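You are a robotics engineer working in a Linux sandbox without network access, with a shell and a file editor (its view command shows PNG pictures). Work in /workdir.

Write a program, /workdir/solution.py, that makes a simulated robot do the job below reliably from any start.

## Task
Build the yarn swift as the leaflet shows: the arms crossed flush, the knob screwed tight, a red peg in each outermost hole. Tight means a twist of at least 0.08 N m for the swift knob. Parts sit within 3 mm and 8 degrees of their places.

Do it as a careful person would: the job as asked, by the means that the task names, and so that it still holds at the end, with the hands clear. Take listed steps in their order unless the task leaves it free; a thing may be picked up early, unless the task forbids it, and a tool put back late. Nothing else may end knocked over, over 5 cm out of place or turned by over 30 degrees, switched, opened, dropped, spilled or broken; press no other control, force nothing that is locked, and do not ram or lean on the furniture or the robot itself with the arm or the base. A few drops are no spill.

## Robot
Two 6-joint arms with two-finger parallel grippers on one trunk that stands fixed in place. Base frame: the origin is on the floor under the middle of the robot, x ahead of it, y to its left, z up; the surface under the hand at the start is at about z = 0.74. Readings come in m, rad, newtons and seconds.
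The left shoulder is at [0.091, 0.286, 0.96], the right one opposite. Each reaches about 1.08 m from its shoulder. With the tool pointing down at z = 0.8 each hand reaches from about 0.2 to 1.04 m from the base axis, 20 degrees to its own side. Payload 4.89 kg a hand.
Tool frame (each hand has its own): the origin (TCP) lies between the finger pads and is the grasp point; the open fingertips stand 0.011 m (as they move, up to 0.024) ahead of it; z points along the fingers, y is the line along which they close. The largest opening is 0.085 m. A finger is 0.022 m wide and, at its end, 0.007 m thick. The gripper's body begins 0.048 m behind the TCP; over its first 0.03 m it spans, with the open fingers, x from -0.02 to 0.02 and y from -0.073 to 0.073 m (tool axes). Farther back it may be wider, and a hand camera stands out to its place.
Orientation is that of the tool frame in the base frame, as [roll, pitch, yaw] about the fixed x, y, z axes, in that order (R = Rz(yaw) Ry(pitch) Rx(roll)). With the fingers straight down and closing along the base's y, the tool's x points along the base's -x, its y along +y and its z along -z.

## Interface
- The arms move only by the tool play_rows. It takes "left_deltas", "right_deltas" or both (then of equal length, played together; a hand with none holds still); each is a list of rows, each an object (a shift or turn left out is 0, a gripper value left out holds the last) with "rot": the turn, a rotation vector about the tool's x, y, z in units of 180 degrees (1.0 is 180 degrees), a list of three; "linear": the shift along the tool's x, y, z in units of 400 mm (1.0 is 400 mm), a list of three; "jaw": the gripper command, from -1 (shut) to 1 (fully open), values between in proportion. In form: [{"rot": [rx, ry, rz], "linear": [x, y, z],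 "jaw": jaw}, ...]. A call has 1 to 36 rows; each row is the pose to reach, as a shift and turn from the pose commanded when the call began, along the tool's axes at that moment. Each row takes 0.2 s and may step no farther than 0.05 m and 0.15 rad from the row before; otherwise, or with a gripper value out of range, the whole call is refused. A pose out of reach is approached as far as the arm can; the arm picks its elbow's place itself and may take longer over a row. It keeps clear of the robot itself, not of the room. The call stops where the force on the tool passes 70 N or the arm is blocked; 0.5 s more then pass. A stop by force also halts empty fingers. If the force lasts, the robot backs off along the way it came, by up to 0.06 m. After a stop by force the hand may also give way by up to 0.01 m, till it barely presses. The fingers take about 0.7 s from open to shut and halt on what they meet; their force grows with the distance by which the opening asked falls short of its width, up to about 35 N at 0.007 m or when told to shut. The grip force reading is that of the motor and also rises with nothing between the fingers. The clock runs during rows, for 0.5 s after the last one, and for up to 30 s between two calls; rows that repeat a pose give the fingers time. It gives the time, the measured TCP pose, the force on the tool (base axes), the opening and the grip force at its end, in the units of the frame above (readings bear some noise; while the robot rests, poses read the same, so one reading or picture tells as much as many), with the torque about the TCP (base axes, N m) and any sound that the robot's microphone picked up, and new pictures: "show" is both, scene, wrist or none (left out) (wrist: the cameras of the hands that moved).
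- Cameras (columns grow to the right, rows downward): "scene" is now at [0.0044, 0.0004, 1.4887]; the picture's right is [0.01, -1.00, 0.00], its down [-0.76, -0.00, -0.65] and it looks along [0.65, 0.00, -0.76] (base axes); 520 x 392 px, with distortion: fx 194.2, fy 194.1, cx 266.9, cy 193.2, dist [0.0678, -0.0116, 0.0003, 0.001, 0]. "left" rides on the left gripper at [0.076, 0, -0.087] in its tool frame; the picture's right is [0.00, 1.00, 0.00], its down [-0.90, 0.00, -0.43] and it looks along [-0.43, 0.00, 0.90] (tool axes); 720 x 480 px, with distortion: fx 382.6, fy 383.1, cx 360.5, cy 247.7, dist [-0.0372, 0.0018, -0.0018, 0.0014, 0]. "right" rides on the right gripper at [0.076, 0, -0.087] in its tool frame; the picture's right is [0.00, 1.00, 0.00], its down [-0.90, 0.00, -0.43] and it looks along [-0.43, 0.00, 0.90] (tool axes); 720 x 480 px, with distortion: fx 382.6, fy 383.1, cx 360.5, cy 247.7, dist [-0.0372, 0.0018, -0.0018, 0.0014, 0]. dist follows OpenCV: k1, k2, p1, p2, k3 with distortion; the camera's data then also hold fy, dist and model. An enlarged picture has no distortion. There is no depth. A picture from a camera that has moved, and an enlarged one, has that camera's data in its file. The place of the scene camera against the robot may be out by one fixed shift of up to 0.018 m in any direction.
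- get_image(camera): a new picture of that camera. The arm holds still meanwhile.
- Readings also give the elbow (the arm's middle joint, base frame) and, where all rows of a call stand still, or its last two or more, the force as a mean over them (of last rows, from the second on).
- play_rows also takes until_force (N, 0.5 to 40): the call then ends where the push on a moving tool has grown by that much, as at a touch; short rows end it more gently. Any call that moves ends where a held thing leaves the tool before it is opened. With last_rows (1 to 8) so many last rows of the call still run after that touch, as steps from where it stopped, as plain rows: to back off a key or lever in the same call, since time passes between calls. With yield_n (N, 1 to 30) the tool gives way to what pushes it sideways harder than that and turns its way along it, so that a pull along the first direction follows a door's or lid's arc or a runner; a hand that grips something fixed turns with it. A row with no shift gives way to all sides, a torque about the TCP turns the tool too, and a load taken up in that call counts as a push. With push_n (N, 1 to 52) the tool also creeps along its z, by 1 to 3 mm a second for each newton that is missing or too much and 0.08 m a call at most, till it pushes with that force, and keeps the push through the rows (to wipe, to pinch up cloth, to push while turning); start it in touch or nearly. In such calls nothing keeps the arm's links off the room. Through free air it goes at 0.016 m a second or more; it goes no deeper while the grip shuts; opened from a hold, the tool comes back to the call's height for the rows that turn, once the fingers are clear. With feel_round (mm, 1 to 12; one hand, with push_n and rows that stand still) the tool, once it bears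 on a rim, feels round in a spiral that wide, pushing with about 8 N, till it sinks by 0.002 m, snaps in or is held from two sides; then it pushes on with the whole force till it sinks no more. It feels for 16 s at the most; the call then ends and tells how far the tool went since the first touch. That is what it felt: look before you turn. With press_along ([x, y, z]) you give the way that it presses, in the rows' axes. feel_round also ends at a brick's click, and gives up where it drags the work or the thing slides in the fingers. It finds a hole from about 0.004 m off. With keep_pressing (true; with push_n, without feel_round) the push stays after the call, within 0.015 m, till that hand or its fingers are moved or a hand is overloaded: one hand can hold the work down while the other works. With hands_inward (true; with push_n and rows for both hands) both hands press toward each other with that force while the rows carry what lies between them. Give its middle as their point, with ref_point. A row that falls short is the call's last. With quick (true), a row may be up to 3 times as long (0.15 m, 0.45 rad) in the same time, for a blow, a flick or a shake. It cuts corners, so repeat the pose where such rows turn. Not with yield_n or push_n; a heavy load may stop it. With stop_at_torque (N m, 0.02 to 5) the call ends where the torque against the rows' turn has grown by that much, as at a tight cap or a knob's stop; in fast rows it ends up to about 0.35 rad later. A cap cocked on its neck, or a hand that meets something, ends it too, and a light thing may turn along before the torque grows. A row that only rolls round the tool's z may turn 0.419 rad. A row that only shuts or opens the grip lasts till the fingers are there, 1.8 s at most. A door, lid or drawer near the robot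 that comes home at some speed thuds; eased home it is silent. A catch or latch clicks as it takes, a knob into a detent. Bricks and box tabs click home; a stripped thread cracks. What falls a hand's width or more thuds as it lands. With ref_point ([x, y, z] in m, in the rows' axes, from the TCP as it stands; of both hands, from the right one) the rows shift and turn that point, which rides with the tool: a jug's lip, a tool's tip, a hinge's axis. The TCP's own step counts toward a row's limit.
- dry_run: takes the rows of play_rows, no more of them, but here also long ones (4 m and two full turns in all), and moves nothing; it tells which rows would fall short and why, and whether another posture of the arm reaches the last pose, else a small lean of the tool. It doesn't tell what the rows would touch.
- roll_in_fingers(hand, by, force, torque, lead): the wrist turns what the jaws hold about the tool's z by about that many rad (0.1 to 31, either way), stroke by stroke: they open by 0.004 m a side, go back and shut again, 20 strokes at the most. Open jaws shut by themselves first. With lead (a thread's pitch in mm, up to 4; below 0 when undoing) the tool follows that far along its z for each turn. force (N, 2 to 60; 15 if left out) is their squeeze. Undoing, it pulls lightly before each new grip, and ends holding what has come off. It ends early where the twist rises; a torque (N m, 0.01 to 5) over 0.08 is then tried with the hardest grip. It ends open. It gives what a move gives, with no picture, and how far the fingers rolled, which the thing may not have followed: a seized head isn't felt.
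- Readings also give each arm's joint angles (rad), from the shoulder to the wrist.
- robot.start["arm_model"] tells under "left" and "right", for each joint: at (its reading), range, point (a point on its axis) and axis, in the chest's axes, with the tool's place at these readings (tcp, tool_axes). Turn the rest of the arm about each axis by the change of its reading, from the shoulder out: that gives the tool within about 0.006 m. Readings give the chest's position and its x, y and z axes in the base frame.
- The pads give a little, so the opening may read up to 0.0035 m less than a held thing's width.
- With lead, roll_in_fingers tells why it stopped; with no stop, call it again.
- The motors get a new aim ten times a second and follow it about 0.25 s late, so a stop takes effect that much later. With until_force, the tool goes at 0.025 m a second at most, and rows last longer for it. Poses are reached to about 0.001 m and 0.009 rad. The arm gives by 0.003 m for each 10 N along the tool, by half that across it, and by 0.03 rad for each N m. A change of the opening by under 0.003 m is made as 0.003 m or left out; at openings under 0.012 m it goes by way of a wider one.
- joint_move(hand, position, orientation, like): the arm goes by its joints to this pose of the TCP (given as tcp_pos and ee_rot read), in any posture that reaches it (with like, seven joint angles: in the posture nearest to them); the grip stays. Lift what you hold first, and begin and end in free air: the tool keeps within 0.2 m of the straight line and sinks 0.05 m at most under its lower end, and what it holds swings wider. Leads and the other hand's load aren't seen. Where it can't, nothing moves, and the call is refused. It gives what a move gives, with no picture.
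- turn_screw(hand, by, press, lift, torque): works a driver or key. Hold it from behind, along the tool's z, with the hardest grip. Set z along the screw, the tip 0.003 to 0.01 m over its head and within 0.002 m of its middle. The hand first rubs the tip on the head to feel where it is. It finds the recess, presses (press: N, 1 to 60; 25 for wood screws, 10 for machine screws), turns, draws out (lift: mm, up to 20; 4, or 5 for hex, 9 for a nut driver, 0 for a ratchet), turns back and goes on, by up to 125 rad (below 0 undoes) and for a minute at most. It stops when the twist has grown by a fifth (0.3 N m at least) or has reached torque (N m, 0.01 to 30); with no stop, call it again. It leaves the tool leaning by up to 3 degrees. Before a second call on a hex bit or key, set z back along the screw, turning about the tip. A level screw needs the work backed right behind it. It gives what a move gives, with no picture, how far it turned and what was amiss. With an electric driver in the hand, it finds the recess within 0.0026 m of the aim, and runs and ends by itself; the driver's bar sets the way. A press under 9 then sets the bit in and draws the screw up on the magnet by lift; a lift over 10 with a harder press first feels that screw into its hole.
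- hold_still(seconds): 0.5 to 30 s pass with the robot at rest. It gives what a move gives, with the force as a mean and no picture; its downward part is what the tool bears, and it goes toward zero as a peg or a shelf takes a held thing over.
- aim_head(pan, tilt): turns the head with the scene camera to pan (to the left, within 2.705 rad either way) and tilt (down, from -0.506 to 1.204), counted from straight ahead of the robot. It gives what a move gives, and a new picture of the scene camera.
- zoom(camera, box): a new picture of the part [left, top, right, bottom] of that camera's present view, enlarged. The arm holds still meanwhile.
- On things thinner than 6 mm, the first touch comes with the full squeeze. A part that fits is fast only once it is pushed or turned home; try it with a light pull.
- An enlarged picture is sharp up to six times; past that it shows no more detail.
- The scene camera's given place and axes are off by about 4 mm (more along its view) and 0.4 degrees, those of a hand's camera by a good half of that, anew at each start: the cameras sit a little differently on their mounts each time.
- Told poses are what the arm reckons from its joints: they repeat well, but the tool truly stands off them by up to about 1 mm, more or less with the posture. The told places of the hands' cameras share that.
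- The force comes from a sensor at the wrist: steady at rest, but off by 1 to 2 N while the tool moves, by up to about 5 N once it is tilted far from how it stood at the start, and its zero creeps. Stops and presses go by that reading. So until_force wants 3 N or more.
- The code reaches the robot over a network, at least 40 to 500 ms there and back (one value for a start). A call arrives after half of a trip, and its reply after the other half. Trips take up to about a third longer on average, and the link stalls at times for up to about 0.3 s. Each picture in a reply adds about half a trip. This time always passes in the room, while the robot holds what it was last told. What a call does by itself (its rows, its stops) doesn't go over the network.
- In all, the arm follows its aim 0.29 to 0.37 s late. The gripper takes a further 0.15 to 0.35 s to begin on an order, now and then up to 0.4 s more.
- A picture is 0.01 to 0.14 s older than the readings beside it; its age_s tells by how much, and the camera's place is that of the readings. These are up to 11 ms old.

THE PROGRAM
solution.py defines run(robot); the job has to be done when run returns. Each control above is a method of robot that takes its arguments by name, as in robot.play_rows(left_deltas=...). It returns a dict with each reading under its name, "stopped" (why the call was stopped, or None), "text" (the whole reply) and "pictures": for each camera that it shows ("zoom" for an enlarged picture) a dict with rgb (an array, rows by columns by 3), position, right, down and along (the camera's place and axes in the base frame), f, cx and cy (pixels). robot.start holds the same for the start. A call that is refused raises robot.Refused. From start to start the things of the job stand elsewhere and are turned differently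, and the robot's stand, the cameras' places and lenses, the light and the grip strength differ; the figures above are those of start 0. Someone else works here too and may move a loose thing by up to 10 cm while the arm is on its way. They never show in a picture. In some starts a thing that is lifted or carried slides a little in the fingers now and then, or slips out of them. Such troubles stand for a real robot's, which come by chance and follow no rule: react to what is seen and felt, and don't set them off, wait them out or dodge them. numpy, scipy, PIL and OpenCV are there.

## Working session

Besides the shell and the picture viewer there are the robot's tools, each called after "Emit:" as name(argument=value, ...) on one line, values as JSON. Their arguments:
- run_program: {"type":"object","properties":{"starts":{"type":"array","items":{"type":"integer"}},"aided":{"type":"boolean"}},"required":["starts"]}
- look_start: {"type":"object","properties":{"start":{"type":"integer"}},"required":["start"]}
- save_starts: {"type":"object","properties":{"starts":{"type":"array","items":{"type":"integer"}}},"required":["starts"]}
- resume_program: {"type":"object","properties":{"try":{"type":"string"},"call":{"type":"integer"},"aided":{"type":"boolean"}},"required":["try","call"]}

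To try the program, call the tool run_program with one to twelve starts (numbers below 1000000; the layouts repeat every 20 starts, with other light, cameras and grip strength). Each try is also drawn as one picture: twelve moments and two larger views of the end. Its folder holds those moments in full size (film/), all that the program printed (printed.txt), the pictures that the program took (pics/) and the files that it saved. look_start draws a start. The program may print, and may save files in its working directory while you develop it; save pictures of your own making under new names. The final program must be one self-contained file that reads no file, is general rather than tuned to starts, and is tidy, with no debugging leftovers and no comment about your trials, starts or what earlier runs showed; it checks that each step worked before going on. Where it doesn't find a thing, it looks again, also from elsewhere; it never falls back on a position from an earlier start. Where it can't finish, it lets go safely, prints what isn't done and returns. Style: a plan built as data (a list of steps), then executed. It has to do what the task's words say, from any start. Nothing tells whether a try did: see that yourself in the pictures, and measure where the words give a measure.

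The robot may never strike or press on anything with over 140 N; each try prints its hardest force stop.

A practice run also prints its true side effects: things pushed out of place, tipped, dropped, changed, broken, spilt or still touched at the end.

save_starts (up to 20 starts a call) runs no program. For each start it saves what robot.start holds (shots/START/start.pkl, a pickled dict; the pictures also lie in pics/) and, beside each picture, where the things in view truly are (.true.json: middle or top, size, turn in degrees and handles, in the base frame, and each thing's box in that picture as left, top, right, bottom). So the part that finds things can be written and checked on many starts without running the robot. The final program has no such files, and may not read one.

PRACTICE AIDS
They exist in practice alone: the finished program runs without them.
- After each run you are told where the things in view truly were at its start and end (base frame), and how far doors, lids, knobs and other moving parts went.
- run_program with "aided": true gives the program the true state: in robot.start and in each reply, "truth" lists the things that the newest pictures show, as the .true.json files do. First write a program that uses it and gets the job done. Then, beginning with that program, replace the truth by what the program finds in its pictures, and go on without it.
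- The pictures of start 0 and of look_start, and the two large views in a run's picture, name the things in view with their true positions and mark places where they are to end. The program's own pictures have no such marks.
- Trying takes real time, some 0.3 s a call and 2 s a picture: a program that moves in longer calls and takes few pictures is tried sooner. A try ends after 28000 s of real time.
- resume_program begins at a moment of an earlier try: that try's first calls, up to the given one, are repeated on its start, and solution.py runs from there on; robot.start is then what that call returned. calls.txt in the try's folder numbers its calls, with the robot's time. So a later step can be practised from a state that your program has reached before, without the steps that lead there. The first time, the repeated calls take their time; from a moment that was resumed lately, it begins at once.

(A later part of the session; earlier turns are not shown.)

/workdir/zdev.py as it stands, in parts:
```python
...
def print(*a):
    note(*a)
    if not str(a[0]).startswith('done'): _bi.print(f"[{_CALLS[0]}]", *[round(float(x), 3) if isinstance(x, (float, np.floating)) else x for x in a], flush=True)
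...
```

Emit:
run_program(starts=[400,401,402,403,404,407,408,410,411,415,416,419])

```text
start 400: the program ran to its end; ended at 763 s after 311 calls; force stops 0; side effects: none; picture: runs/050_start400/film.png
truly, at the start (base frame, m): swift foot middle [0.772, 0.074, 0.797], turned 93.0 degrees; white glide washer middle [0.732, -0.272, 0.755], turned -114.0 degrees; swift arm middle [0.5, 0.234, 0.748], turned 119.0 degrees; swift arm middle [0.592, -0.288, 0.748], turned -89.0 degrees; red swift peg middle [0.691, 0.373, 0.799], turned -96.0 degrees; red swift peg middle [0.686, 0.324, 0.799], turned -96.0 degrees; red swift peg middle [0.68, 0.274, 0.799], turned -96.0 degrees; red swift peg middle [0.675, 0.224, 0.799], turned -96.0 degrees; brass collar middle [0.698, -0.07, 0.746], turned 178.0 degrees; swift knob middle [0.754, -0.111, 0.757], turned 125.0 degrees; peg block middle [0.683, 0.299, 0.752], turned -96.0 degrees; washer rest middle [0.732, -0.272, 0.746], turned -114.0 degrees; swift leaflet middle [0.978, -0.038, 0.873], turned -86.0 degrees
truly, at the end (base frame, m): swift foot middle [0.491, -0.005, 0.797], turned 91.0 degrees; swift arm middle [0.491, -0.004, 0.822], turned -174.0 degrees; swift arm middle [0.491, -0.004, 0.822], turned 96.0 degrees; red swift peg middle [0.473, 0.165, 0.865], turned -146.0 degrees; red swift peg middle [0.51, -0.173, 0.865], turned -146.0 degrees; red swift peg middle [0.66, 0.014, 0.865], turned 124.0 degrees; red swift peg middle [0.322, -0.023, 0.865], turned -116.0 degrees; brass collar middle [0.491, -0.005, 0.836], turned 117.0 degrees; swift knob middle [0.491, -0.005, 0.86], turned 123.0 degrees
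done: find the parts
done: calibrate the left camera
done: calibrate the right camera
done: stand the foot where the arms have room
done: put the washer on the spindle
done: put on the arm with its notch up
done: cross it with the arm with its notch down
done: put on the collar
done: screw the knob tight
done: set the first peg
done: set the second peg
done: set the third peg
done: set the fourth peg
done: take the hands clear

start 401: the program ran to its end; ended at 802 s after 331 calls; force stops 0; side effects: none; picture: runs/050_start401/film.png
truly, at the start (base frame, m): swift foot middle [0.645, 0.051, 0.797], turned -121.0 degrees; white glide washer middle [0.608, -0.11, 0.755], turned -89.0 degrees; swift arm middle [0.462, 0.326, 0.748], turned -98.0 degrees; swift arm middle [0.473, -0.261, 0.748], turned -97.0 degrees; red swift peg middle [0.608, 0.384, 0.799], turned -80.0 degrees; red swift peg middle [0.617, 0.335, 0.799], turned -80.0 degrees; red swift peg middle [0.626, 0.286, 0.799], turned -80.0 degrees; red swift peg middle [0.635, 0.236, 0.799], turned -80.0 degrees; brass collar middle [0.328, -0.138, 0.746], turned -145.0 degrees; swift knob middle [0.596, -0.323, 0.757], turned 72.0 degrees; washer rest middle [0.608, -0.11, 0.746], turned -89.0 degrees; swift leaflet middle [0.863, 0.012, 0.873], turned -90.0 degrees; peg block middle [0.621, 0.31, 0.752], turned -80.0 degrees
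truly, at the end (base frame, m): swift foot middle [0.581, 0.039, 0.797], turned -126.0 degrees; swift arm middle [0.582, 0.039, 0.822], turned 129.0 degrees; swift arm middle [0.582, 0.039, 0.822], turned -140.0 degrees; red swift peg middle [0.451, -0.069, 0.865], turned 145.0 degrees; red swift peg middle [0.713, 0.147, 0.865], turned -80.0 degrees; red swift peg middle [0.475, 0.17, 0.865], turned 10.0 degrees; red swift peg middle [0.69, -0.093, 0.865], turned 10.0 degrees; brass collar middle [0.582, 0.038, 0.836], turned -151.0 degrees; swift knob middle [0.581, 0.039, 0.86], turned 93.0 degrees
done: find the parts
done: calibrate the left camera
done: calibrate the right camera
done: stand the foot where the arms have room
done: put the washer on the spindle
done: put on the arm with its notch up
done: cross it with the arm with its notch down
put on the collar: the collar is not between the fingers
done: put on the collar
done: screw the knob tight
done: set the first peg
done: set the second peg
done: set the third peg
done: set the fourth peg
done: take the hands clear

start 402: the program ran to its end; ended at 753 s after 313 calls; force stops 0; side effects: none; picture: runs/050_start402/film.png
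truly, at the start (base frame, m): swift foot middle [0.709, 0.038, 0.797], turned 82.0 degrees; white glide washer middle [0.689, -0.174, 0.755], turned -107.0 degrees; swift arm middle [0.423, 0.185, 0.748], turned 97.0 degrees; swift arm middle [0.587, -0.319, 0.748], turned -99.0 degrees; red swift peg middle [0.63, 0.352, 0.799], turned -76.0 degrees; red swift peg middle [0.642, 0.303, 0.799], turned -76.0 degrees; red swift peg middle [0.654, 0.255, 0.799], turned -76.0 degrees; red swift peg middle [0.666, 0.206, 0.799], turned -76.0 degrees; brass collar middle [0.804, -0.173, 0.746], turned 126.0 degrees; swift knob middle [0.801, -0.411, 0.757], turned 57.0 degrees; washer rest middle [0.689, -0.174, 0.746], turned -107.0 degrees; peg block middle [0.648, 0.279, 0.752], turned -76.0 degrees
truly, at the end (base frame, m): swift foot middle [0.64, 0.025, 0.797], turned 82.0 degrees; swift arm middle [0.64, 0.025, 0.822], turned -158.0 degrees; swift arm middle [0.64, 0.025, 0.822], turned -68.0 degrees; red swift peg middle [0.704, -0.132, 0.865], turned 10.0 degrees; red swift peg middle [0.576, 0.183, 0.865], turned -11.0 degrees; red swift peg middle [0.798, 0.089, 0.865], turned -97.0 degrees; red swift peg middle [0.482, -0.039, 0.866], turned -97.0 degrees; brass collar middle [0.64, 0.025, 0.836], turned 125.0 degrees; swift knob middle [0.64, 0.025, 0.86], turned 76.0 degrees
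done: find the parts
done: calibrate the left camera
done: calibrate the right camera
done: stand the foot where the arms have room
done: put the washer on the spindle
done: put on the arm with its notch up
done: cross it with the arm with its notch down
done: put on the collar
done: screw the knob tight
done: set the first peg
done: set the second peg
set the third peg: the third peg missed its hole
done: set the third peg
set the fourth peg: the fourth peg missed its hole
done: set the fourth peg
done: take the hands clear

start 403: the program ran to its end; ended at 853 s after 333 calls; force stops 0; side effects: none; picture: runs/050_start403/film.png
truly, at the start (base frame, m): swift foot middle [0.535, 0.19, 0.797], turned -69.0 degrees; white glide washer middle [0.709, -0.15, 0.755], turned -118.0 degrees; swift arm middle [0.817, 0.425, 0.748], turned -95.0 degrees; swift arm middle [0.581, -0.221, 0.748], turned -88.0 degrees; red swift peg middle [0.706, 0.366, 0.799], turned -95.0 degrees; red swift peg middle [0.701, 0.316, 0.799], turned -95.0 degrees; red swift peg middle [0.697, 0.267, 0.799], turned -95.0 degrees; red swift peg middle [0.692, 0.217, 0.799], turned -95.0 degrees; brass collar middle [0.792, -0.269, 0.746], turned -151.0 degrees; swift knob middle [0.512, -0.077, 0.757], turned 59.0 degrees; washer rest middle [0.709, -0.15, 0.746], turned -118.0 degrees; peg block middle [0.699, 0.292, 0.752], turned -95.0 degrees
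truly, at the end (base frame, m): swift foot middle [0.534, 0.19, 0.797], turned -70.0 degrees; swift arm middle [0.534, 0.189, 0.822], turned -113.0 degrees; swift arm middle [0.535, 0.189, 0.822], turned 157.0 degrees; red swift peg middle [0.378, 0.255, 0.866], turned -95.0 degrees; red swift peg middle [0.692, 0.123, 0.865], turned -84.0 degrees; red swift peg middle [0.469, 0.032, 0.865], turned -174.0 degrees; red swift peg middle [0.599, 0.346, 0.865], turned -54.0 degrees; brass collar middle [0.535, 0.19, 0.836], turned -128.0 degrees; swift knob middle [0.534, 0.19, 0.86], turned 58.0 degrees
done: find the parts
done: calibrate the left camera
done: calibrate the right camera
done: stand the foot where the arms have room
done: put the washer on the spindle
done: put on the arm with its notch up
cross it with the arm with its notch down: the upper arm did not slide home
cross it with the arm with its notch down: the upper arm did not slide home
done: cross it with the arm with its notch down
put on the collar: the collar slipped out of the fingers
done: put on the collar
done: screw the knob tight
done: set the first peg
done: set the second peg
done: set the third peg
done: set the fourth peg
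done: take the hands clear

start 404: the program ran to its end; ended at 786 s after 347 calls; force stops 0; side effects: none; picture: runs/050_start404/film.png
truly, at the start (base frame, m): swift foot middle [0.677, 0.074, 0.797], turned 107.0 degrees; white glide washer middle [0.685, -0.105, 0.755], turned -72.0 degrees; swift arm middle [0.474, 0.348, 0.748], turned -97.0 degrees; swift arm middle [0.517, -0.253, 0.748], turned -89.0 degrees; red swift peg middle [0.592, 0.413, 0.799], turned -83.0 degrees; red swift peg middle [0.598, 0.363, 0.799], turned -83.0 degrees; red swift peg middle [0.604, 0.313, 0.799], turned -83.0 degrees; red swift peg middle [0.61, 0.264, 0.799], turned -83.0 degrees; brass collar middle [0.742, -0.189, 0.746], turned 124.0 degrees; swift knob middle [0.425, -0.088, 0.757], turned 47.0 degrees; washer rest middle [0.685, -0.105, 0.746], turned -72.0 degrees; peg block middle [0.601, 0.338, 0.752], turned -83.0 degrees; swift leaflet middle [0.891, 0.067, 0.873], turned -90.0 degrees
truly, at the end (base frame, m): swift foot middle [0.566, 0.056, 0.797], turned 107.0 degrees; swift arm middle [0.567, 0.056, 0.822], turned -165.0 degrees; swift arm middle [0.567, 0.056, 0.822], turned -75.0 degrees; red swift peg middle [0.611, -0.108, 0.865], turned -147.0 degrees; red swift peg middle [0.523, 0.221, 0.865], turned -135.0 degrees; red swift peg middle [0.403, 0.012, 0.865], turned -104.0 degrees; red swift peg middle [0.731, 0.1, 0.866], turned -94.0 degrees; brass collar middle [0.567, 0.056, 0.836], turned 153.0 degrees; swift knob middle [0.566, 0.056, 0.86], turned 29.0 degrees
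done: find the parts
done: calibrate the left camera
done: calibrate the right camera
done: stand the foot where the arms have room
done: put the washer on the spindle
put on the arm with its notch up: the lower arm did not slide home
done: put on the arm with its notch up
done: cross it with the arm with its notch down
put on the collar: the collar slipped out of the fingers
done: put on the collar
done: screw the knob tight
done: set the first peg
done: set the second peg
set the third peg: the third peg missed its hole
done: set the third peg
done: set the fourth peg
done: take the hands clear

start 407: the program ran to its end; ended at 737 s after 301 calls; force stops 0; side effects: none; picture: runs/050_start407/film.png
truly, at the start (base frame, m): swift foot middle [0.706, 0.061, 0.797], turned -177.0 degrees; white glide washer middle [0.72, -0.1, 0.755], turned -120.0 degrees; swift arm middle [0.471, 0.173, 0.748], turned -75.0 degrees; swift arm middle [0.588, -0.306, 0.748], turned -83.0 degrees; red swift peg middle [0.755, 0.332, 0.799], turned -87.0 degrees; red swift peg middle [0.757, 0.282, 0.799], turned -87.0 degrees; red swift peg middle [0.76, 0.232, 0.799], turned -87.0 degrees; red swift peg middle [0.762, 0.183, 0.799], turned -87.0 degrees; brass collar middle [0.549, -0.056, 0.746], turned -177.0 degrees; swift knob middle [0.687, -0.314, 0.757], turned -141.0 degrees; washer rest middle [0.72, -0.1, 0.746], turned -120.0 degrees; peg block middle [0.758, 0.257, 0.752], turned -87.0 degrees; swift leaflet middle [0.949, -0.085, 0.873], turned -78.0 degrees
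truly, at the end (base frame, m): swift foot middle [0.431, -0.081, 0.797], turned -180.0 degrees; swift arm middle [0.432, -0.081, 0.822], turned -122.0 degrees; swift arm middle [0.432, -0.081, 0.822], turned -32.0 degrees; red swift peg middle [0.576, -0.172, 0.865], turned -92.0 degrees; red swift peg middle [0.288, 0.009, 0.866], turned -152.0 degrees; red swift peg middle [0.341, -0.225, 0.865], turned -62.0 degrees; red swift peg middle [0.523, 0.062, 0.865], turned -62.0 degrees; brass collar middle [0.431, -0.082, 0.836], turned -179.0 degrees; swift knob middle [0.431, -0.081, 0.86], turned -144.0 degrees
done: find the parts
done: calibrate the left camera
done: calibrate the right camera
done: stand the foot where the arms have room
done: put the washer on the spindle
done: put on the arm with its notch up
done: cross it with the arm with its notch down
done: put on the collar
done: screw the knob tight
done: set the first peg
done: set the second peg
done: set the third peg
done: set the fourth peg
done: take the hands clear

start 408: the program ran to its end; ended at 689 s after 279 calls; force stops 0; side effects: none; picture: runs/050_start408/film.png
truly, at the start (base frame, m): swift foot middle [0.587, 0.051, 0.797], turned 165.0 degrees; white glide washer middle [0.477, -0.185, 0.755], turned -61.0 degrees; swift arm middle [0.357, 0.205, 0.748], turned 85.0 degrees; swift arm middle [0.348, -0.212, 0.748], turned -103.0 degrees; red swift peg middle [0.592, 0.375, 0.799], turned -73.0 degrees; red swift peg middle [0.606, 0.327, 0.799], turned -73.0 degrees; red swift peg middle [0.62, 0.279, 0.799], turned -73.0 degrees; red swift peg middle [0.634, 0.231, 0.799], turned -73.0 degrees; brass collar middle [0.627, -0.335, 0.746],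 turned 30.0 degrees; swift knob middle [0.646, -0.117, 0.757], turned -26.0 degrees; peg block middle [0.613, 0.303, 0.752], turned -73.0 degrees; washer rest middle [0.477, -0.185, 0.746], turned -61.0 degrees; swift leaflet middle [0.838, -0.13, 0.873], turned -89.0 degrees
truly, at the end (base frame, m): swift foot middle [0.588, 0.051, 0.797], turned 162.0 degrees; white glide washer middle [0.587, 0.052, 0.812], turned -56.0 degrees; swift arm middle [0.588, 0.051, 0.822], turned 127.0 degrees; swift arm middle [0.588, 0.051, 0.822], turned -143.0 degrees; red swift peg middle [0.452, -0.051, 0.865], turned -82.0 degrees; red swift peg middle [0.724, 0.153, 0.865], turned -83.0 degrees; red swift peg middle [0.691, -0.085, 0.865], turned 7.0 degrees; red swift peg middle [0.486, 0.187, 0.865], turned 25.0 degrees; brass collar middle [0.588, 0.051, 0.836], turned 50.0 degrees; swift knob middle [0.588, 0.051, 0.86], turned -30.0 degrees
done: find the parts
done: calibrate the left camera
done: calibrate the right camera
done: stand the foot where the arms have room
done: put the washer on the spindle
done: put on the arm with its notch up
done: cross it with the arm with its notch down
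done: put on the collar
done: screw the knob tight
done: set the first peg
done: set the second peg
done: set the third peg
done: set the fourth peg
done: take the hands clear

start 410: the program ran to its end; ended at 792 s after 321 calls; force stops 0; side effects: none; picture: runs/050_start410/film.png
truly, at the start (base frame, m): swift foot middle [0.679, 0.004, 0.797], turned 132.0 degrees; white glide washer middle [0.775, -0.193, 0.755], turned -116.0 degrees; swift arm middle [0.495, 0.344, 0.748], turned 69.0 degrees; swift arm middle [0.613, -0.325, 0.748], turned -95.0 degrees; red swift peg middle [0.716, 0.343, 0.799], turned -88.0 degrees; red swift peg middle [0.718, 0.293, 0.799], turned -88.0 degrees; red swift peg middle [0.72, 0.243, 0.799], turned -88.0 degrees; red swift peg middle [0.722, 0.193, 0.799], turned -88.0 degrees; brass collar middle [0.693, -0.14, 0.746], turned 45.0 degrees; swift knob middle [0.378, -0.235, 0.757], turned 4.0 degrees; washer rest middle [0.775, -0.193, 0.746], turned -116.0 degrees; swift leaflet middle [0.975, -0.125, 0.873], turned -94.0 degrees; peg block middle [0.719, 0.268, 0.752], turned -88.0 degrees
truly, at the end (base frame, m): swift foot middle [0.61, -0.005, 0.797], turned 130.0 degrees; swift arm middle [0.61, -0.004, 0.822], turned -9.0 degrees; swift arm middle [0.611, -0.005, 0.822], turned -99.0 degrees; red swift peg middle [0.584, -0.172, 0.866], turned -160.0 degrees; red swift peg middle [0.638, 0.163, 0.865], turned -39.0 degrees; red swift peg middle [0.442, 0.023, 0.865], turned -130.0 degrees; red swift peg middle [0.778, -0.032, 0.865], turned 110.0 degrees; brass collar middle [0.611, -0.005, 0.836], turned 43.0 degrees; swift knob middle [0.61, -0.005, 0.86], turned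 5.0 degrees
done: find the parts
done: calibrate the left camera
done: calibrate the right camera
done: stand the foot where the arms have room
done: put the washer on the spindle
done: put on the arm with its notch up
done: cross it with the arm with its notch down
done: put on the collar
screw the knob tight: the knob has moved
done: screw the knob tight
done: set the first peg
done: set the second peg
set the third peg: the third peg missed its hole
done: set the third peg
done: set the fourth peg
done: take the hands clear

start 411: the program ran to its end; ended at 757 s after 293 calls; force stops 0; side effects: none; picture: runs/050_start411/film.png
truly, at the start (base frame, m): swift foot middle [0.639, 0.063, 0.797], turned 81.0 degrees; white glide washer middle [0.645, -0.129, 0.755], turned -84.0 degrees; swift arm middle [0.395, 0.188, 0.748], turned -98.0 degrees; swift arm middle [0.491, -0.283, 0.748], turned -88.0 degrees; red swift peg middle [0.665, 0.408, 0.799], turned -125.0 degrees; red swift peg middle [0.636, 0.367, 0.799], turned -125.0 degrees; red swift peg middle [0.607, 0.326, 0.799], turned -125.0 degrees; red swift peg middle [0.579, 0.285, 0.799], turned -125.0 degrees; brass collar middle [0.379, -0.071, 0.746], turned 89.0 degrees; swift knob middle [0.62, -0.307, 0.757], turned -33.0 degrees; washer rest middle [0.645, -0.129, 0.746], turned -84.0 degrees; peg block middle [0.622, 0.347, 0.752], turned -125.0 degrees; swift leaflet middle [0.888, -0.027, 0.873], turned -88.0 degrees
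truly, at the end (base frame, m): swift foot middle [0.639, 0.062, 0.797], turned 78.0 degrees; white glide washer middle [0.639, 0.063, 0.812], turned -73.0 degrees; swift arm middle [0.64, 0.062, 0.822], turned -47.0 degrees; swift arm middle [0.639, 0.062, 0.822], turned 43.0 degrees; red swift peg middle [0.764, 0.178, 0.865], turned 163.0 degrees; red swift peg middle [0.515, -0.054, 0.865], turned 164.0 degrees; red swift peg middle [0.755, -0.063, 0.865], turned -107.0 degrees; red swift peg middle [0.524, 0.186, 0.865], turned -107.0 degrees; brass collar middle [0.639, 0.062, 0.836], turned 87.0 degrees; swift knob middle [0.639, 0.062, 0.86], turned -16.0 degrees
done: find the parts
done: calibrate the left camera
done: calibrate the right camera
done: stand the foot where the arms have room
done: put the washer on the spindle
done: put on the arm with its notch up
done: cross it with the arm with its notch down
done: put on the collar
done: screw the knob tight
done: set the first peg
set the second peg: the second peg missed its hole
done: set the second peg
done: set the third peg
set the fourth peg: the fourth peg missed its hole
done: set the fourth peg
done: take the hands clear

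start 415: the program ran to its end; ended at 762 s after 292 calls; force stops 0; side effects: none; picture: runs/050_start415/film.png
truly, at the start (base frame, m): swift foot middle [0.579, 0.001, 0.797], turned -112.0 degrees; white glide washer middle [0.618, -0.194, 0.755], turned -94.0 degrees; swift arm middle [0.792, 0.335, 0.748], turned -67.0 degrees; swift arm middle [0.436, -0.202, 0.748], turned -89.0 degrees; red swift peg middle [0.577, 0.321, 0.799], turned -117.0 degrees; red swift peg middle [0.555, 0.276, 0.799], turned -117.0 degrees; red swift peg middle [0.532, 0.232, 0.799], turned -117.0 degrees; red swift peg middle [0.509, 0.187, 0.799], turned -117.0 degrees; brass collar middle [0.709, -0.278, 0.746], turned 58.0 degrees; swift knob middle [0.662, -0.335, 0.757], turned -110.0 degrees; washer rest middle [0.618, -0.194, 0.746], turned -94.0 degrees; swift leaflet middle [0.877, -0.12, 0.873], turned -92.0 degrees; peg block middle [0.543, 0.254, 0.752], turned -117.0 degrees
truly, at the end (base frame, m): swift foot middle [0.579, 0.001, 0.797], turned -114.0 degrees; swift arm middle [0.579, 0.002, 0.822], turned -38.0 degrees; swift arm middle [0.579, 0.002, 0.822], turned -129.0 degrees; red swift peg middle [0.473, -0.131, 0.865], turned 157.0 degrees; red swift peg middle [0.686, 0.135, 0.865], turned 172.0 degrees; red swift peg middle [0.712, -0.104, 0.865], turned -97.0 degrees; red swift peg middle [0.446, 0.108, 0.865], turned -98.0 degrees; brass collar middle [0.579, 0.001, 0.836], turned 57.0 degrees; swift knob middle [0.579, 0.001, 0.86], turned -94.0 degrees
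done: find the parts
done: calibrate the left camera
done: calibrate the right camera
done: stand the foot where the arms have room
done: put the washer on the spindle
done: put on the arm with its notch up
done: cross it with the arm with its notch down
done: put on the collar
screw the knob tight: the knob is not between the fingers
done: screw the knob tight
done: set the first peg
done: set the second peg
done: set the third peg
done: set the fourth peg
done: take the hands clear

start 416: the program ran to its end; ended at 738 s after 321 calls; force stops 0; side effects: none; picture: runs/050_start416/film.png
truly, at the start (base frame, m): swift foot middle [0.629, 0.001, 0.797], turned 25.0 degrees; white glide washer middle [0.623, -0.182, 0.755], turned -77.0 degrees; swift arm middle [0.412, 0.325, 0.748], turned 101.0 degrees; swift arm middle [0.507, -0.359, 0.748], turned -94.0 degrees; red swift peg middle [0.687, 0.305, 0.799], turned -82.0 degrees; red swift peg middle [0.694, 0.256, 0.799], turned -82.0 degrees; red swift peg middle [0.7, 0.206, 0.799], turned -82.0 degrees; red swift peg middle [0.707, 0.156, 0.799], turned -82.0 degrees; brass collar middle [0.746, -0.338, 0.746], turned 102.0 degrees; swift knob middle [0.428, -0.208, 0.757], turned 61.0 degrees; washer rest middle [0.623, -0.182, 0.746], turned -77.0 degrees; peg block middle [0.697, 0.231, 0.752], turned -82.0 degrees; swift leaflet middle [0.884, -0.041, 0.873], turned -92.0 degrees
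truly, at the end (base frame, m): swift foot middle [0.582, -0.021, 0.797], turned 26.0 degrees; swift arm middle [0.582, -0.021, 0.822], turned -149.0 degrees; swift arm middle [0.582, -0.021, 0.822], turned -59.0 degrees; red swift peg middle [0.669, -0.167, 0.865], turned 12.0 degrees; red swift peg middle [0.496, 0.125, 0.866], turned -1.0 degrees; red swift peg middle [0.436, -0.108, 0.865], turned -91.0 degrees; red swift peg middle [0.728, 0.066, 0.865], turned -91.0 degrees; brass collar middle [0.582, -0.02, 0.836], turned 103.0 degrees; swift knob middle [0.582, -0.021, 0.86], turned 61.0 degrees
done: find the parts
done: calibrate the left camera
done: calibrate the right camera
done: stand the foot where the arms have room
done: put the washer on the spindle
put on the arm with its notch up: the lower arm slipped out of the fingers
done: put on the arm with its notch up
done: cross it with the arm with its notch down
done: put on the collar
done: screw the knob tight
done: set the first peg
done: set the second peg
done: set the third peg
set the fourth peg: the fourth peg missed its hole
done: set the fourth peg
done: take the hands clear

start 419: the program ran to its end; ended at 759 s after 295 calls; force stops 0; side effects: none; picture: runs/050_start419/film.png
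truly, at the start (base frame, m): swift foot middle [0.67, -0.002, 0.797], turned -86.0 degrees; white glide washer middle [0.604, -0.147, 0.755], turned -83.0 degrees; swift arm middle [0.383, 0.071, 0.748], turned 88.0 degrees; swift arm middle [0.486, -0.311, 0.748], turned -100.0 degrees; red swift peg middle [0.581, 0.417, 0.799], turned -95.0 degrees; red swift peg middle [0.577, 0.367, 0.799], turned -95.0 degrees; red swift peg middle [0.573, 0.317, 0.799], turned -95.0 degrees; red swift peg middle [0.569, 0.267, 0.799], turned -95.0 degrees; brass collar middle [0.587, -0.304, 0.746], turned -15.0 degrees; swift knob middle [0.711, -0.175, 0.757], turned -108.0 degrees; peg block middle [0.575, 0.342, 0.752], turned -95.0 degrees; washer rest middle [0.604, -0.147, 0.746], turned -83.0 degrees; swift leaflet middle [0.881, 0.004, 0.873], turned -92.0 degrees
truly, at the end (base frame, m): swift foot middle [0.579, 0.025, 0.797], turned -87.0 degrees; swift arm middle [0.579, 0.025, 0.822], turned 142.0 degrees; swift arm middle [0.58, 0.025, 0.822], turned -129.0 degrees; red swift peg middle [0.474, -0.108, 0.865], turned 171.0 degrees; red swift peg middle [0.686, 0.158, 0.865], turned 171.0 degrees; red swift peg middle [0.713, -0.08, 0.865], turned -99.0 degrees; red swift peg middle [0.446, 0.13, 0.865], turned -99.0 degrees; brass collar middle [0.58, 0.025, 0.836], turned 4.0 degrees; swift knob middle [0.579, 0.025, 0.86], turned -109.0 degrees
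done: find the parts
done: calibrate the left camera
done: calibrate the right camera
done: stand the foot where the arms have room
done: put the washer on the spindle
done: put on the arm with its notch up
done: cross it with the arm with its notch down
done: put on the collar
done: screw the knob tight
done: set the first peg
done: set the second peg
done: set the third peg
done: set the fourth peg
done: take the hands clear
```

```bash
cd /workdir; cmp solution.py final_046.py && echo same; ls runs/050_start403 runs/050_start403/film; ls runs | tail -15
```

```text
same
runs/050_start403:
calls.txt
film
film.png
pics
printed.txt
solution.py

runs/050_start403/film:
00_0s.png
01_22s.png
02_63s.png
03_90s.png
04_125s.png
05_167s.png
06_232s.png
07_290s.png
08_366s.png
09_491s.png
10_732s.png
11_853s.png
047_start318
048_start186
049_start192
050_start400
050_start401
050_start402
050_start403
050_start404
050_start407
050_start408
050_start410
050_start411
050_start415
050_start416
050_start419
```

View /workdir/runs/050_start403/film.png

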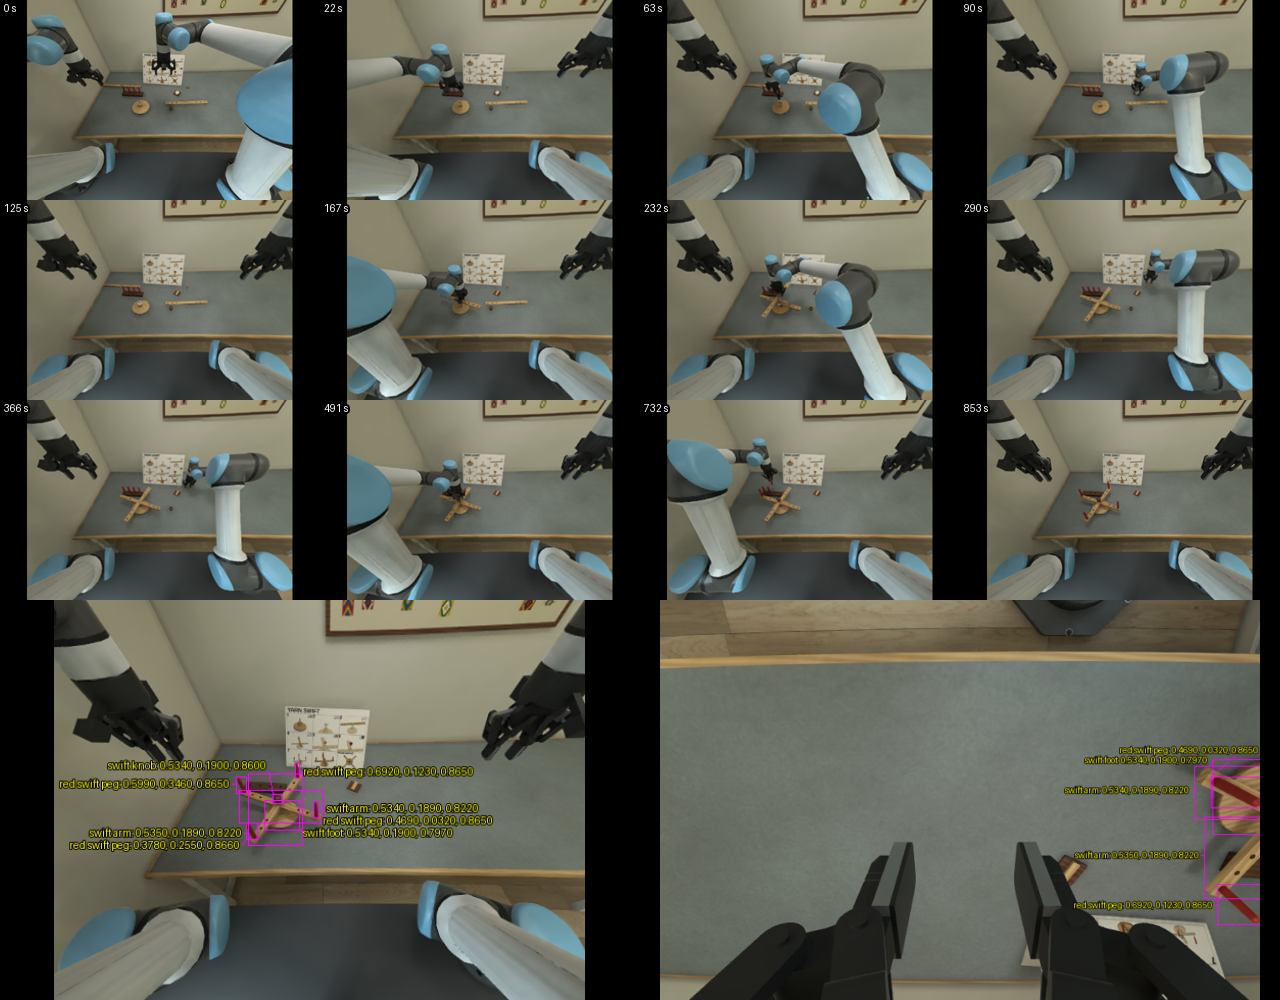

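```bash
cd /workdir; cat > t35.py <<'E'
import numpy as np
# foot, arm yaws, pegs as told after run 050
R={400:((.491,-.005),(-174,96),[(.473,.165),(.51,-.173),(.66,.014),(.322,-.023)]),
401:((.581,.039),(129,-140),[(.451,-.069),(.713,.147),(.475,.17),(.69,-.093)]),
402:((.64,.025),(-158,-68),[(.704,-.132),(.576,.183),(.798,.089),(.482,-.039)]),
403:((.534,.19),(-113,157),[(.378,.255),(.692,.123),(.469,.032),(.599,.346)]),
404:((.566,.056),(-165,-75),[(.611,-.108),(.523,.221),(.403,.012),(.731,.1)]),
407:((.431,-.081),(-122,-32),[(.576,-.172),(.288,.009),(.341,-.225),(.523,.062)]),
408:((.588,.051),(127,-143),[(.452,-.051),(.724,.153),(.691,-.085),(.486,.187)]),
410:((.61,-.005),(-9,-99),[(.584,-.172),(.638,.163),(.442,.023),(.778,-.032)]),
411:((.639,.062),(-47,43),[(.764,.178),(.515,-.054),(.755,-.063),(.524,.186)]),
415:((.579,.001),(-38,-129),[(.473,-.131),(.686,.135),(.712,-.104),(.446,.108)]),
416:((.582,-.021),(-149,-59),[(.669,-.167),(.496,.125),(.436,-.108),(.728,.066)]),
419:((.579,.025),(142,-129),[(.474,-.108),(.686,.158),(.713,-.08),(.446,.13)])}
for s,(f,a,p) in R.items():
    print(s,'cross',(a[0]-a[1])%180,'peg radii mm',np.round(np.linalg.norm(np.array(p)-f,axis=1)*1000,1))
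E
python t35.py; grep -n "roll_in" -A14 runs/050_start403/calls.txt | cut -c1-200 | tail -24; ls runs/047_start305; for r in runs/047_*; do echo -n "$r: "; grep twist $r/notes.txt | tail -3 | awk '{printf "%s ", $0 ~ /twist/ ? $3 : ""}'; echo; done
```

```text
400 cross 90 peg radii mm [171.  169.1 170.1 170. ]
401 cross 89 peg radii mm [169.  170.6 168.5 171.2]
402 cross 90 peg radii mm [169.5 170.5 170.5 170.5]
403 cross 90 peg radii mm [169.  171.6 170.8 169. ]
404 cross 90 peg radii mm [170.1 170.5 168.8 170.8]
407 cross 90 peg radii mm [171.2 169.  169.8 170. ]
408 cross 90 peg radii mm [170.  170.  170.6 170. ]
410 cross 90 peg radii mm [169.  170.3 170.3 170.2]
411 cross 90 peg radii mm [170.5 169.8 170.5 169.1]
415 cross 91 peg radii mm [169.3 171.5 169.5 170.7]
416 cross 90 peg radii mm [170.  169.4 170.  170. ]
419 cross 91 peg radii mm [169.5 170.7 170.2 169.5]
203:203 491.0 s roll_in_fingers
204-204 492.3 s play_rows
205:205 537.2 s roll_in_fingers
206-206 538.5 s play_rows
207:207 592.0 s roll_in_fingers
208-208 593.3 s play_rows
209:209 618.3 s roll_in_fingers
210-210 619.6 s play_rows
211-211 622.4 s play_rows
212-212 622.6 s zoom
213-213 626.5 s play_rows
214-214 628.5 s play_rows
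215-215 630.2 s play_rows
216-216 631.9 s play_rows
217-217 633.7 s play_rows
218-218 635.4 s play_rows
219-219 637.1 s play_rows
220-220 638.8 s play_rows
221-221 640.6 s play_rows
222-222 642.3 s play_rows
223-223 644.0 s play_rows
calls.txt
film
film.png
log.pkl
notes.txt
pics
printed.txt
solution.py
states.pkl
trace.txt
runs/047_start305: 0.17 0.25 0.18 
runs/047_start306: 0.07 0.25 0.29 
runs/047_start309: 0.07 0.11 0.51 
runs/047_start312: 0.11 0.26 0.33 
runs/047_start313: 0.19 0.22 0.24 
runs/047_start314: 0.2 0.17 0.18 
runs/047_start317: 0.1 0.16 0.4 
runs/047_start318: 0.14 0.26 0.3 
```

```bash
cd /workdir; grep -n "#" solution.py | grep -v "^[0-9]*:# -----" | cut -c1-150; grep -niE "start ?[0-9]|trial|debug|earlier|truth|TODO" solution.py; python -m pyflakes solution.py 2>/dev/null; python -c "import ast;ast.parse(open('solution.py').read());print('parses')"
```

```text
19:OVER_ALL = 0.87  # a height that clears the spindle and the pegs in their block
20:STEEPEST = 0.98  # the greatest tilt of a tool that works on the table
21:FORBIDDEN = 100.0  # the cost of what must not be done
719:            self.set_jaws(thing.grip.width + 0.014)  # or they would close on whatever is there
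729:        if "left the tool" in (stopped or ""):  # of something that was already let go
918:        if self.shape in RINGS:  # they fall flat from a good tilt, and either face may be up
1305:        asides = (-0.12, 0.12) if hand.load else (0.0,)  # to see past the load
1373:        for tilt in (0.0, 0.04, -0.04, 0.08, -0.08, 0.12, -0.12):  # a loose arm tips if something lies on it
1657:        if abs(up[1]) > 0.7:  # held by its faces: let go past its tipping point, it falls flat
1781:        thing.usable = False  # if this grip does not get it there, it is put down and gripped anew
1887:        foot.lost = True  # the arms may have spun
1956:        # Pressed at an arm's end, the swift tips that way, which carries the hole outward.
parses
```

Emit:
run_program(starts=[505,506,509,512,513,514,517,518])

```text
start 505: the program ran to its end; ended at 763 s after 298 calls; force stops 0; side effects: none; picture: runs/051_start505/film.png
truly, at the start (base frame, m): 
truly, at the end (base frame, m): swift foot middle [0.474, 0.025, 0.797], turned 9.0 degrees; swift arm middle [0.475, 0.025, 0.822], turned -53.0 degrees; swift arm middle [0.474, 0.025, 0.822], turned -143.0 degrees; red swift peg middle [0.338, -0.076, 0.865], turned -85.0 degrees; red swift peg middle [0.611, 0.126, 0.865], turned -85.0 degrees; red swift peg middle [0.576, -0.111, 0.865], turned 6.0 degrees; red swift peg middle [0.373, 0.162, 0.865], turned 5.0 degrees; brass collar middle [0.474, 0.025, 0.836], turned 2.0 degrees; swift knob middle [0.474, 0.025, 0.86], turned -168.0 degrees
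done: find the parts
done: calibrate the left camera
done: calibrate the right camera
done: stand the foot where the arms have room
done: put the washer on the spindle
done: put on the arm with its notch up
done: cross it with the arm with its notch down
done: put on the collar
done: screw the knob tight
done: set the first peg
done: set the second peg
done: set the third peg
done: set the fourth peg
done: take the hands clear

start 506: the program ran to its end; ended at 746 s after 292 calls; force stops 0; side effects: none; picture: runs/051_start506/film.png
truly, at the start (base frame, m): 
truly, at the end (base frame, m): swift foot middle [0.565, 0.1, 0.797], turned 60.0 degrees; swift arm middle [0.565, 0.1, 0.822], turned 89.0 degrees; swift arm middle [0.565, 0.101, 0.822], turned -1.0 degrees; red swift peg middle [0.735, 0.097, 0.865], turned 119.0 degrees; red swift peg middle [0.395, 0.105, 0.865], turned 118.0 degrees; red swift peg middle [0.562, -0.07, 0.865], turned 149.0 degrees; red swift peg middle [0.569, 0.27, 0.865], turned -151.0 degrees; brass collar middle [0.565, 0.1, 0.836], turned 51.0 degrees; swift knob middle [0.565, 0.1, 0.86], turned -66.0 degrees
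done: find the parts
done: calibrate the left camera
done: calibrate the right camera
done: stand the foot where the arms have room
done: put the washer on the spindle
done: put on the arm with its notch up
done: cross it with the arm with its notch down
done: put on the collar
done: screw the knob tight
done: set the first peg
done: set the second peg
done: set the third peg
done: set the fourth peg
done: take the hands clear

start 509: the program ran to its end; ended at 740 s after 287 calls; force stops 0; side effects: none; picture: runs/051_start509/film.png
truly, at the start (base frame, m): 
truly, at the end (base frame, m): swift foot middle [0.565, 0.01, 0.797], turned -17.0 degrees; swift arm middle [0.566, 0.01, 0.822], turned -144.0 degrees; swift arm middle [0.566, 0.01, 0.822], turned -53.0 degrees; red swift peg middle [0.669, -0.126, 0.865], turned -114.0 degrees; red swift peg middle [0.463, 0.145, 0.865], turned -114.0 degrees; red swift peg middle [0.702, 0.111, 0.865], turned -83.0 degrees; red swift peg middle [0.429, -0.091, 0.865], turned -83.0 degrees; brass collar middle [0.566, 0.01, 0.836], turned 41.0 degrees; swift knob middle [0.565, 0.01, 0.86], turned 63.0 degrees
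done: find the parts
done: calibrate the left camera
done: calibrate the right camera
done: stand the foot where the arms have room
done: put the washer on the spindle
done: put on the arm with its notch up
done: cross it with the arm with its notch down
done: put on the collar
done: screw the knob tight
done: set the first peg
done: set the second peg
done: set the third peg
done: set the fourth peg
done: take the hands clear

start 512: the program ran to its end; ended at 669 s after 283 calls; force stops 0; side effects: none; picture: runs/051_start512/film.png
truly, at the start (base frame, m): 
truly, at the end (base frame, m): swift foot middle [0.601, 0.004, 0.797], turned 86.0 degrees; swift arm middle [0.6, 0.005, 0.822], turned -127.0 degrees; swift arm middle [0.6, 0.005, 0.822], turned 143.0 degrees; red swift peg middle [0.465, 0.108, 0.865], turned 25.0 degrees; red swift peg middle [0.736, -0.097, 0.865], turned 21.0 degrees; red swift peg middle [0.703, 0.141, 0.865], turned -69.0 degrees; red swift peg middle [0.498, -0.131, 0.865], turned -66.0 degrees; brass collar middle [0.6, 0.004, 0.836], turned 15.0 degrees; swift knob middle [0.601, 0.004, 0.86], turned -20.0 degrees
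done: find the parts
done: calibrate the left camera
done: calibrate the right camera
done: stand the foot where the arms have room
done: put the washer on the spindle
done: put on the arm with its notch up
done: cross it with the arm with its notch down
done: put on the collar
done: screw the knob tight
done: set the first peg
done: set the second peg
done: set the third peg
done: set the fourth peg
done: take the hands clear

start 513: the program ran to its end; ended at 760 s after 315 calls; force stops 0; side effects: none; picture: runs/051_start513/film.png
truly, at the start (base frame, m): 
truly, at the end (base frame, m): swift foot middle [0.55, 0.114, 0.797], turned 33.0 degrees; white glide washer middle [0.55, 0.114, 0.812], turned -51.0 degrees; swift arm middle [0.551, 0.114, 0.822], turned -1.0 degrees; swift arm middle [0.55, 0.113, 0.822], turned 89.0 degrees; red swift peg middle [0.552, 0.283, 0.865], turned -152.0 degrees; red swift peg middle [0.549, -0.057, 0.865], turned -152.0 degrees; red swift peg middle [0.72, 0.112, 0.865], turned 117.0 degrees; red swift peg middle [0.381, 0.115, 0.866], turned 118.0 degrees; brass collar middle [0.55, 0.113, 0.836], turned 31.0 degrees; swift knob middle [0.55, 0.114, 0.86], turned -110.0 degrees
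done: find the parts
done: calibrate the left camera
done: calibrate the right camera
done: stand the foot where the arms have room
done: put the washer on the spindle
put on the arm with its notch up: the lower arm did not slide home
done: put on the arm with its notch up
done: cross it with the arm with its notch down
done: put on the collar
done: screw the knob tight
done: set the first peg
done: set the second peg
set the third peg: the third peg missed its hole
done: set the third peg
done: set the fourth peg
done: take the hands clear

start 514: the program ran to its end; ended at 892 s after 301 calls; force stops 0; side effects: none; picture: runs/051_start514/film.png
truly, at the start (base frame, m): 
truly, at the end (base frame, m): swift foot middle [0.401, 0.07, 0.797], turned -92.0 degrees; swift arm middle [0.402, 0.07, 0.822], turned 174.0 degrees; swift arm middle [0.402, 0.07, 0.822], turned 85.0 degrees; red swift peg middle [0.418, 0.24, 0.865], turned -155.0 degrees; red swift peg middle [0.387, -0.099, 0.865], turned -156.0 degrees; red swift peg middle [0.571, 0.054, 0.865], turned 115.0 degrees; red swift peg middle [0.233, 0.087, 0.865], turned 114.0 degrees; brass collar middle [0.402, 0.07, 0.836], turned -4.0 degrees; swift knob middle [0.401, 0.07, 0.86], turned -10.0 degrees
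done: find the parts
done: calibrate the left camera
done: calibrate the right camera
done: stand the foot where the arms have room
done: put the washer on the spindle
done: put on the arm with its notch up
done: cross it with the arm with its notch down
done: put on the collar
done: screw the knob tight
done: set the first peg
done: set the second peg
done: set the third peg
done: set the fourth peg
done: take the hands clear

start 517: the program ran to its end; ended at 908 s after 329 calls; force stops 0; side effects: none; picture: runs/051_start517/film.png
truly, at the start (base frame, m): 
truly, at the end (base frame, m): swift foot middle [0.64, 0.04, 0.797], turned 126.0 degrees; swift arm middle [0.64, 0.04, 0.822], turned 22.0 degrees; swift arm middle [0.64, 0.04, 0.822], turned -68.0 degrees; red swift peg middle [0.703, -0.118, 0.865], turned 4.0 degrees; red swift peg middle [0.576, 0.198, 0.865], turned -7.0 degrees; red swift peg middle [0.798, 0.104, 0.865], turned -96.0 degrees; red swift peg middle [0.482, -0.023, 0.865], turned -81.0 degrees; brass collar middle [0.64, 0.04, 0.836], turned 62.0 degrees; swift knob middle [0.64, 0.04, 0.86], turned -119.0 degrees
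done: find the parts
done: calibrate the left camera
done: calibrate the right camera
done: stand the foot where the arms have room
done: put the washer on the spindle
done: put on the arm with its notch up
cross it with the arm with its notch down: the upper arm slipped out of the fingers
cross it with the arm with its notch down: the upper arm did not slide home
done: cross it with the arm with its notch down
done: put on the collar
done: screw the knob tight
done: set the first peg
done: set the second peg
done: set the third peg
done: set the fourth peg
done: take the hands clear

start 518: the program ran to its end; ended at 816 s after 283 calls; force stops 0; side effects: none; picture: runs/051_start518/film.png
truly, at the start (base frame, m): 
truly, at the end (base frame, m): swift foot middle [0.593, 0.008, 0.797], turned -28.0 degrees; swift arm middle [0.594, 0.008, 0.822], turned 143.0 degrees; swift arm middle [0.594, 0.008, 0.822], turned 53.0 degrees; red swift peg middle [0.696, 0.145, 0.865], turned -65.0 degrees; red swift peg middle [0.493, -0.128, 0.865], turned -66.0 degrees; red swift peg middle [0.731, -0.093, 0.865], turned 25.0 degrees; red swift peg middle [0.457, 0.11, 0.865], turned 25.0 degrees; brass collar middle [0.594, 0.009, 0.836], turned 135.0 degrees; swift knob middle [0.593, 0.008, 0.86], turned -173.0 degrees
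done: find the parts
done: calibrate the left camera
done: calibrate the right camera
done: stand the foot where the arms have room
done: put the washer on the spindle
done: put on the arm with its notch up
done: cross it with the arm with its notch down
done: put on the collar
done: screw the knob tight
done: set the first peg
done: set the second peg
done: set the third peg
done: set the fourth peg
done: take the hands clear
```

```bash
cd /workdir; cmp solution.py final_046.py && cmp solution.py runs/051_start505/solution.py && echo "final file = tested file"
python - <<'E'
import numpy as np
R={505:((.474,.025),(-53,-143),[(.338,-.076),(.611,.126),(.576,-.111),(.373,.162)]),
506:((.565,.1),(89,-1),[(.735,.097),(.395,.105),(.562,-.07),(.569,.27)]),
509:((.565,.01),(-144,-53),[(.669,-.126),(.463,.145),(.702,.111),(.429,-.091)]),
512:((.601,.004),(-127,143),[(.465,.108),(.736,-.097),(.703,.141),(.498,-.131)]),
513:((.55,.114),(-1,89),[(.552,.283),(.549,-.057),(.72,.112),(.381,.115)]),
514:((.401,.07),(174,85),[(.418,.24),(.387,-.099),(.571,.054),(.233,.087)]),
517:((.64,.04),(22,-68),[(.703,-.118),(.576,.198),(.798,.104),(.482,-.023)]),
518:((.593,.008),(143,53),[(.696,.145),(.493,-.128),(.731,-.093),(.457,.11)])}
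for s,(f,a,p) in R.items(): print(s,(a[0]-a[1])%180,np.round(np.linalg.norm(np.array(p)-f,axis=1)*1000,1))
E
cat runs/05[01]_*/printed.txt | grep -v "^done" | sed 's/^[^:]*: //' | sed -E 's/(first|second|third|fourth) peg/peg/; s/(lower|upper) arm/arm/' | sort | uniq -c; grep -n "if twist <" solution.py
```

```text
final file = tested file
505 90 [169.4 170.2 170.  170.2]
506 90 [170.  170.1 170.  170. ]
509 89 [171.2 169.2 170.2 169.4]
512 90 [171.2 168.6 170.8 169.8]
513 90 [169. 171. 170. 169.]
514 89 [170.8 169.6 170.8 168.9]
517 90 [170.1 170.5 170.5 170.1]
518 90 [171.4 168.8 171.  170. ]
      5 the arm did not slide home
      2 the arm slipped out of the fingers
      1 the collar is not between the fingers
      2 the collar slipped out of the fingers
      1 the knob has moved
      1 the knob is not between the fingers
      8 the peg missed its hole
1888:        if twist < 0.12:
```

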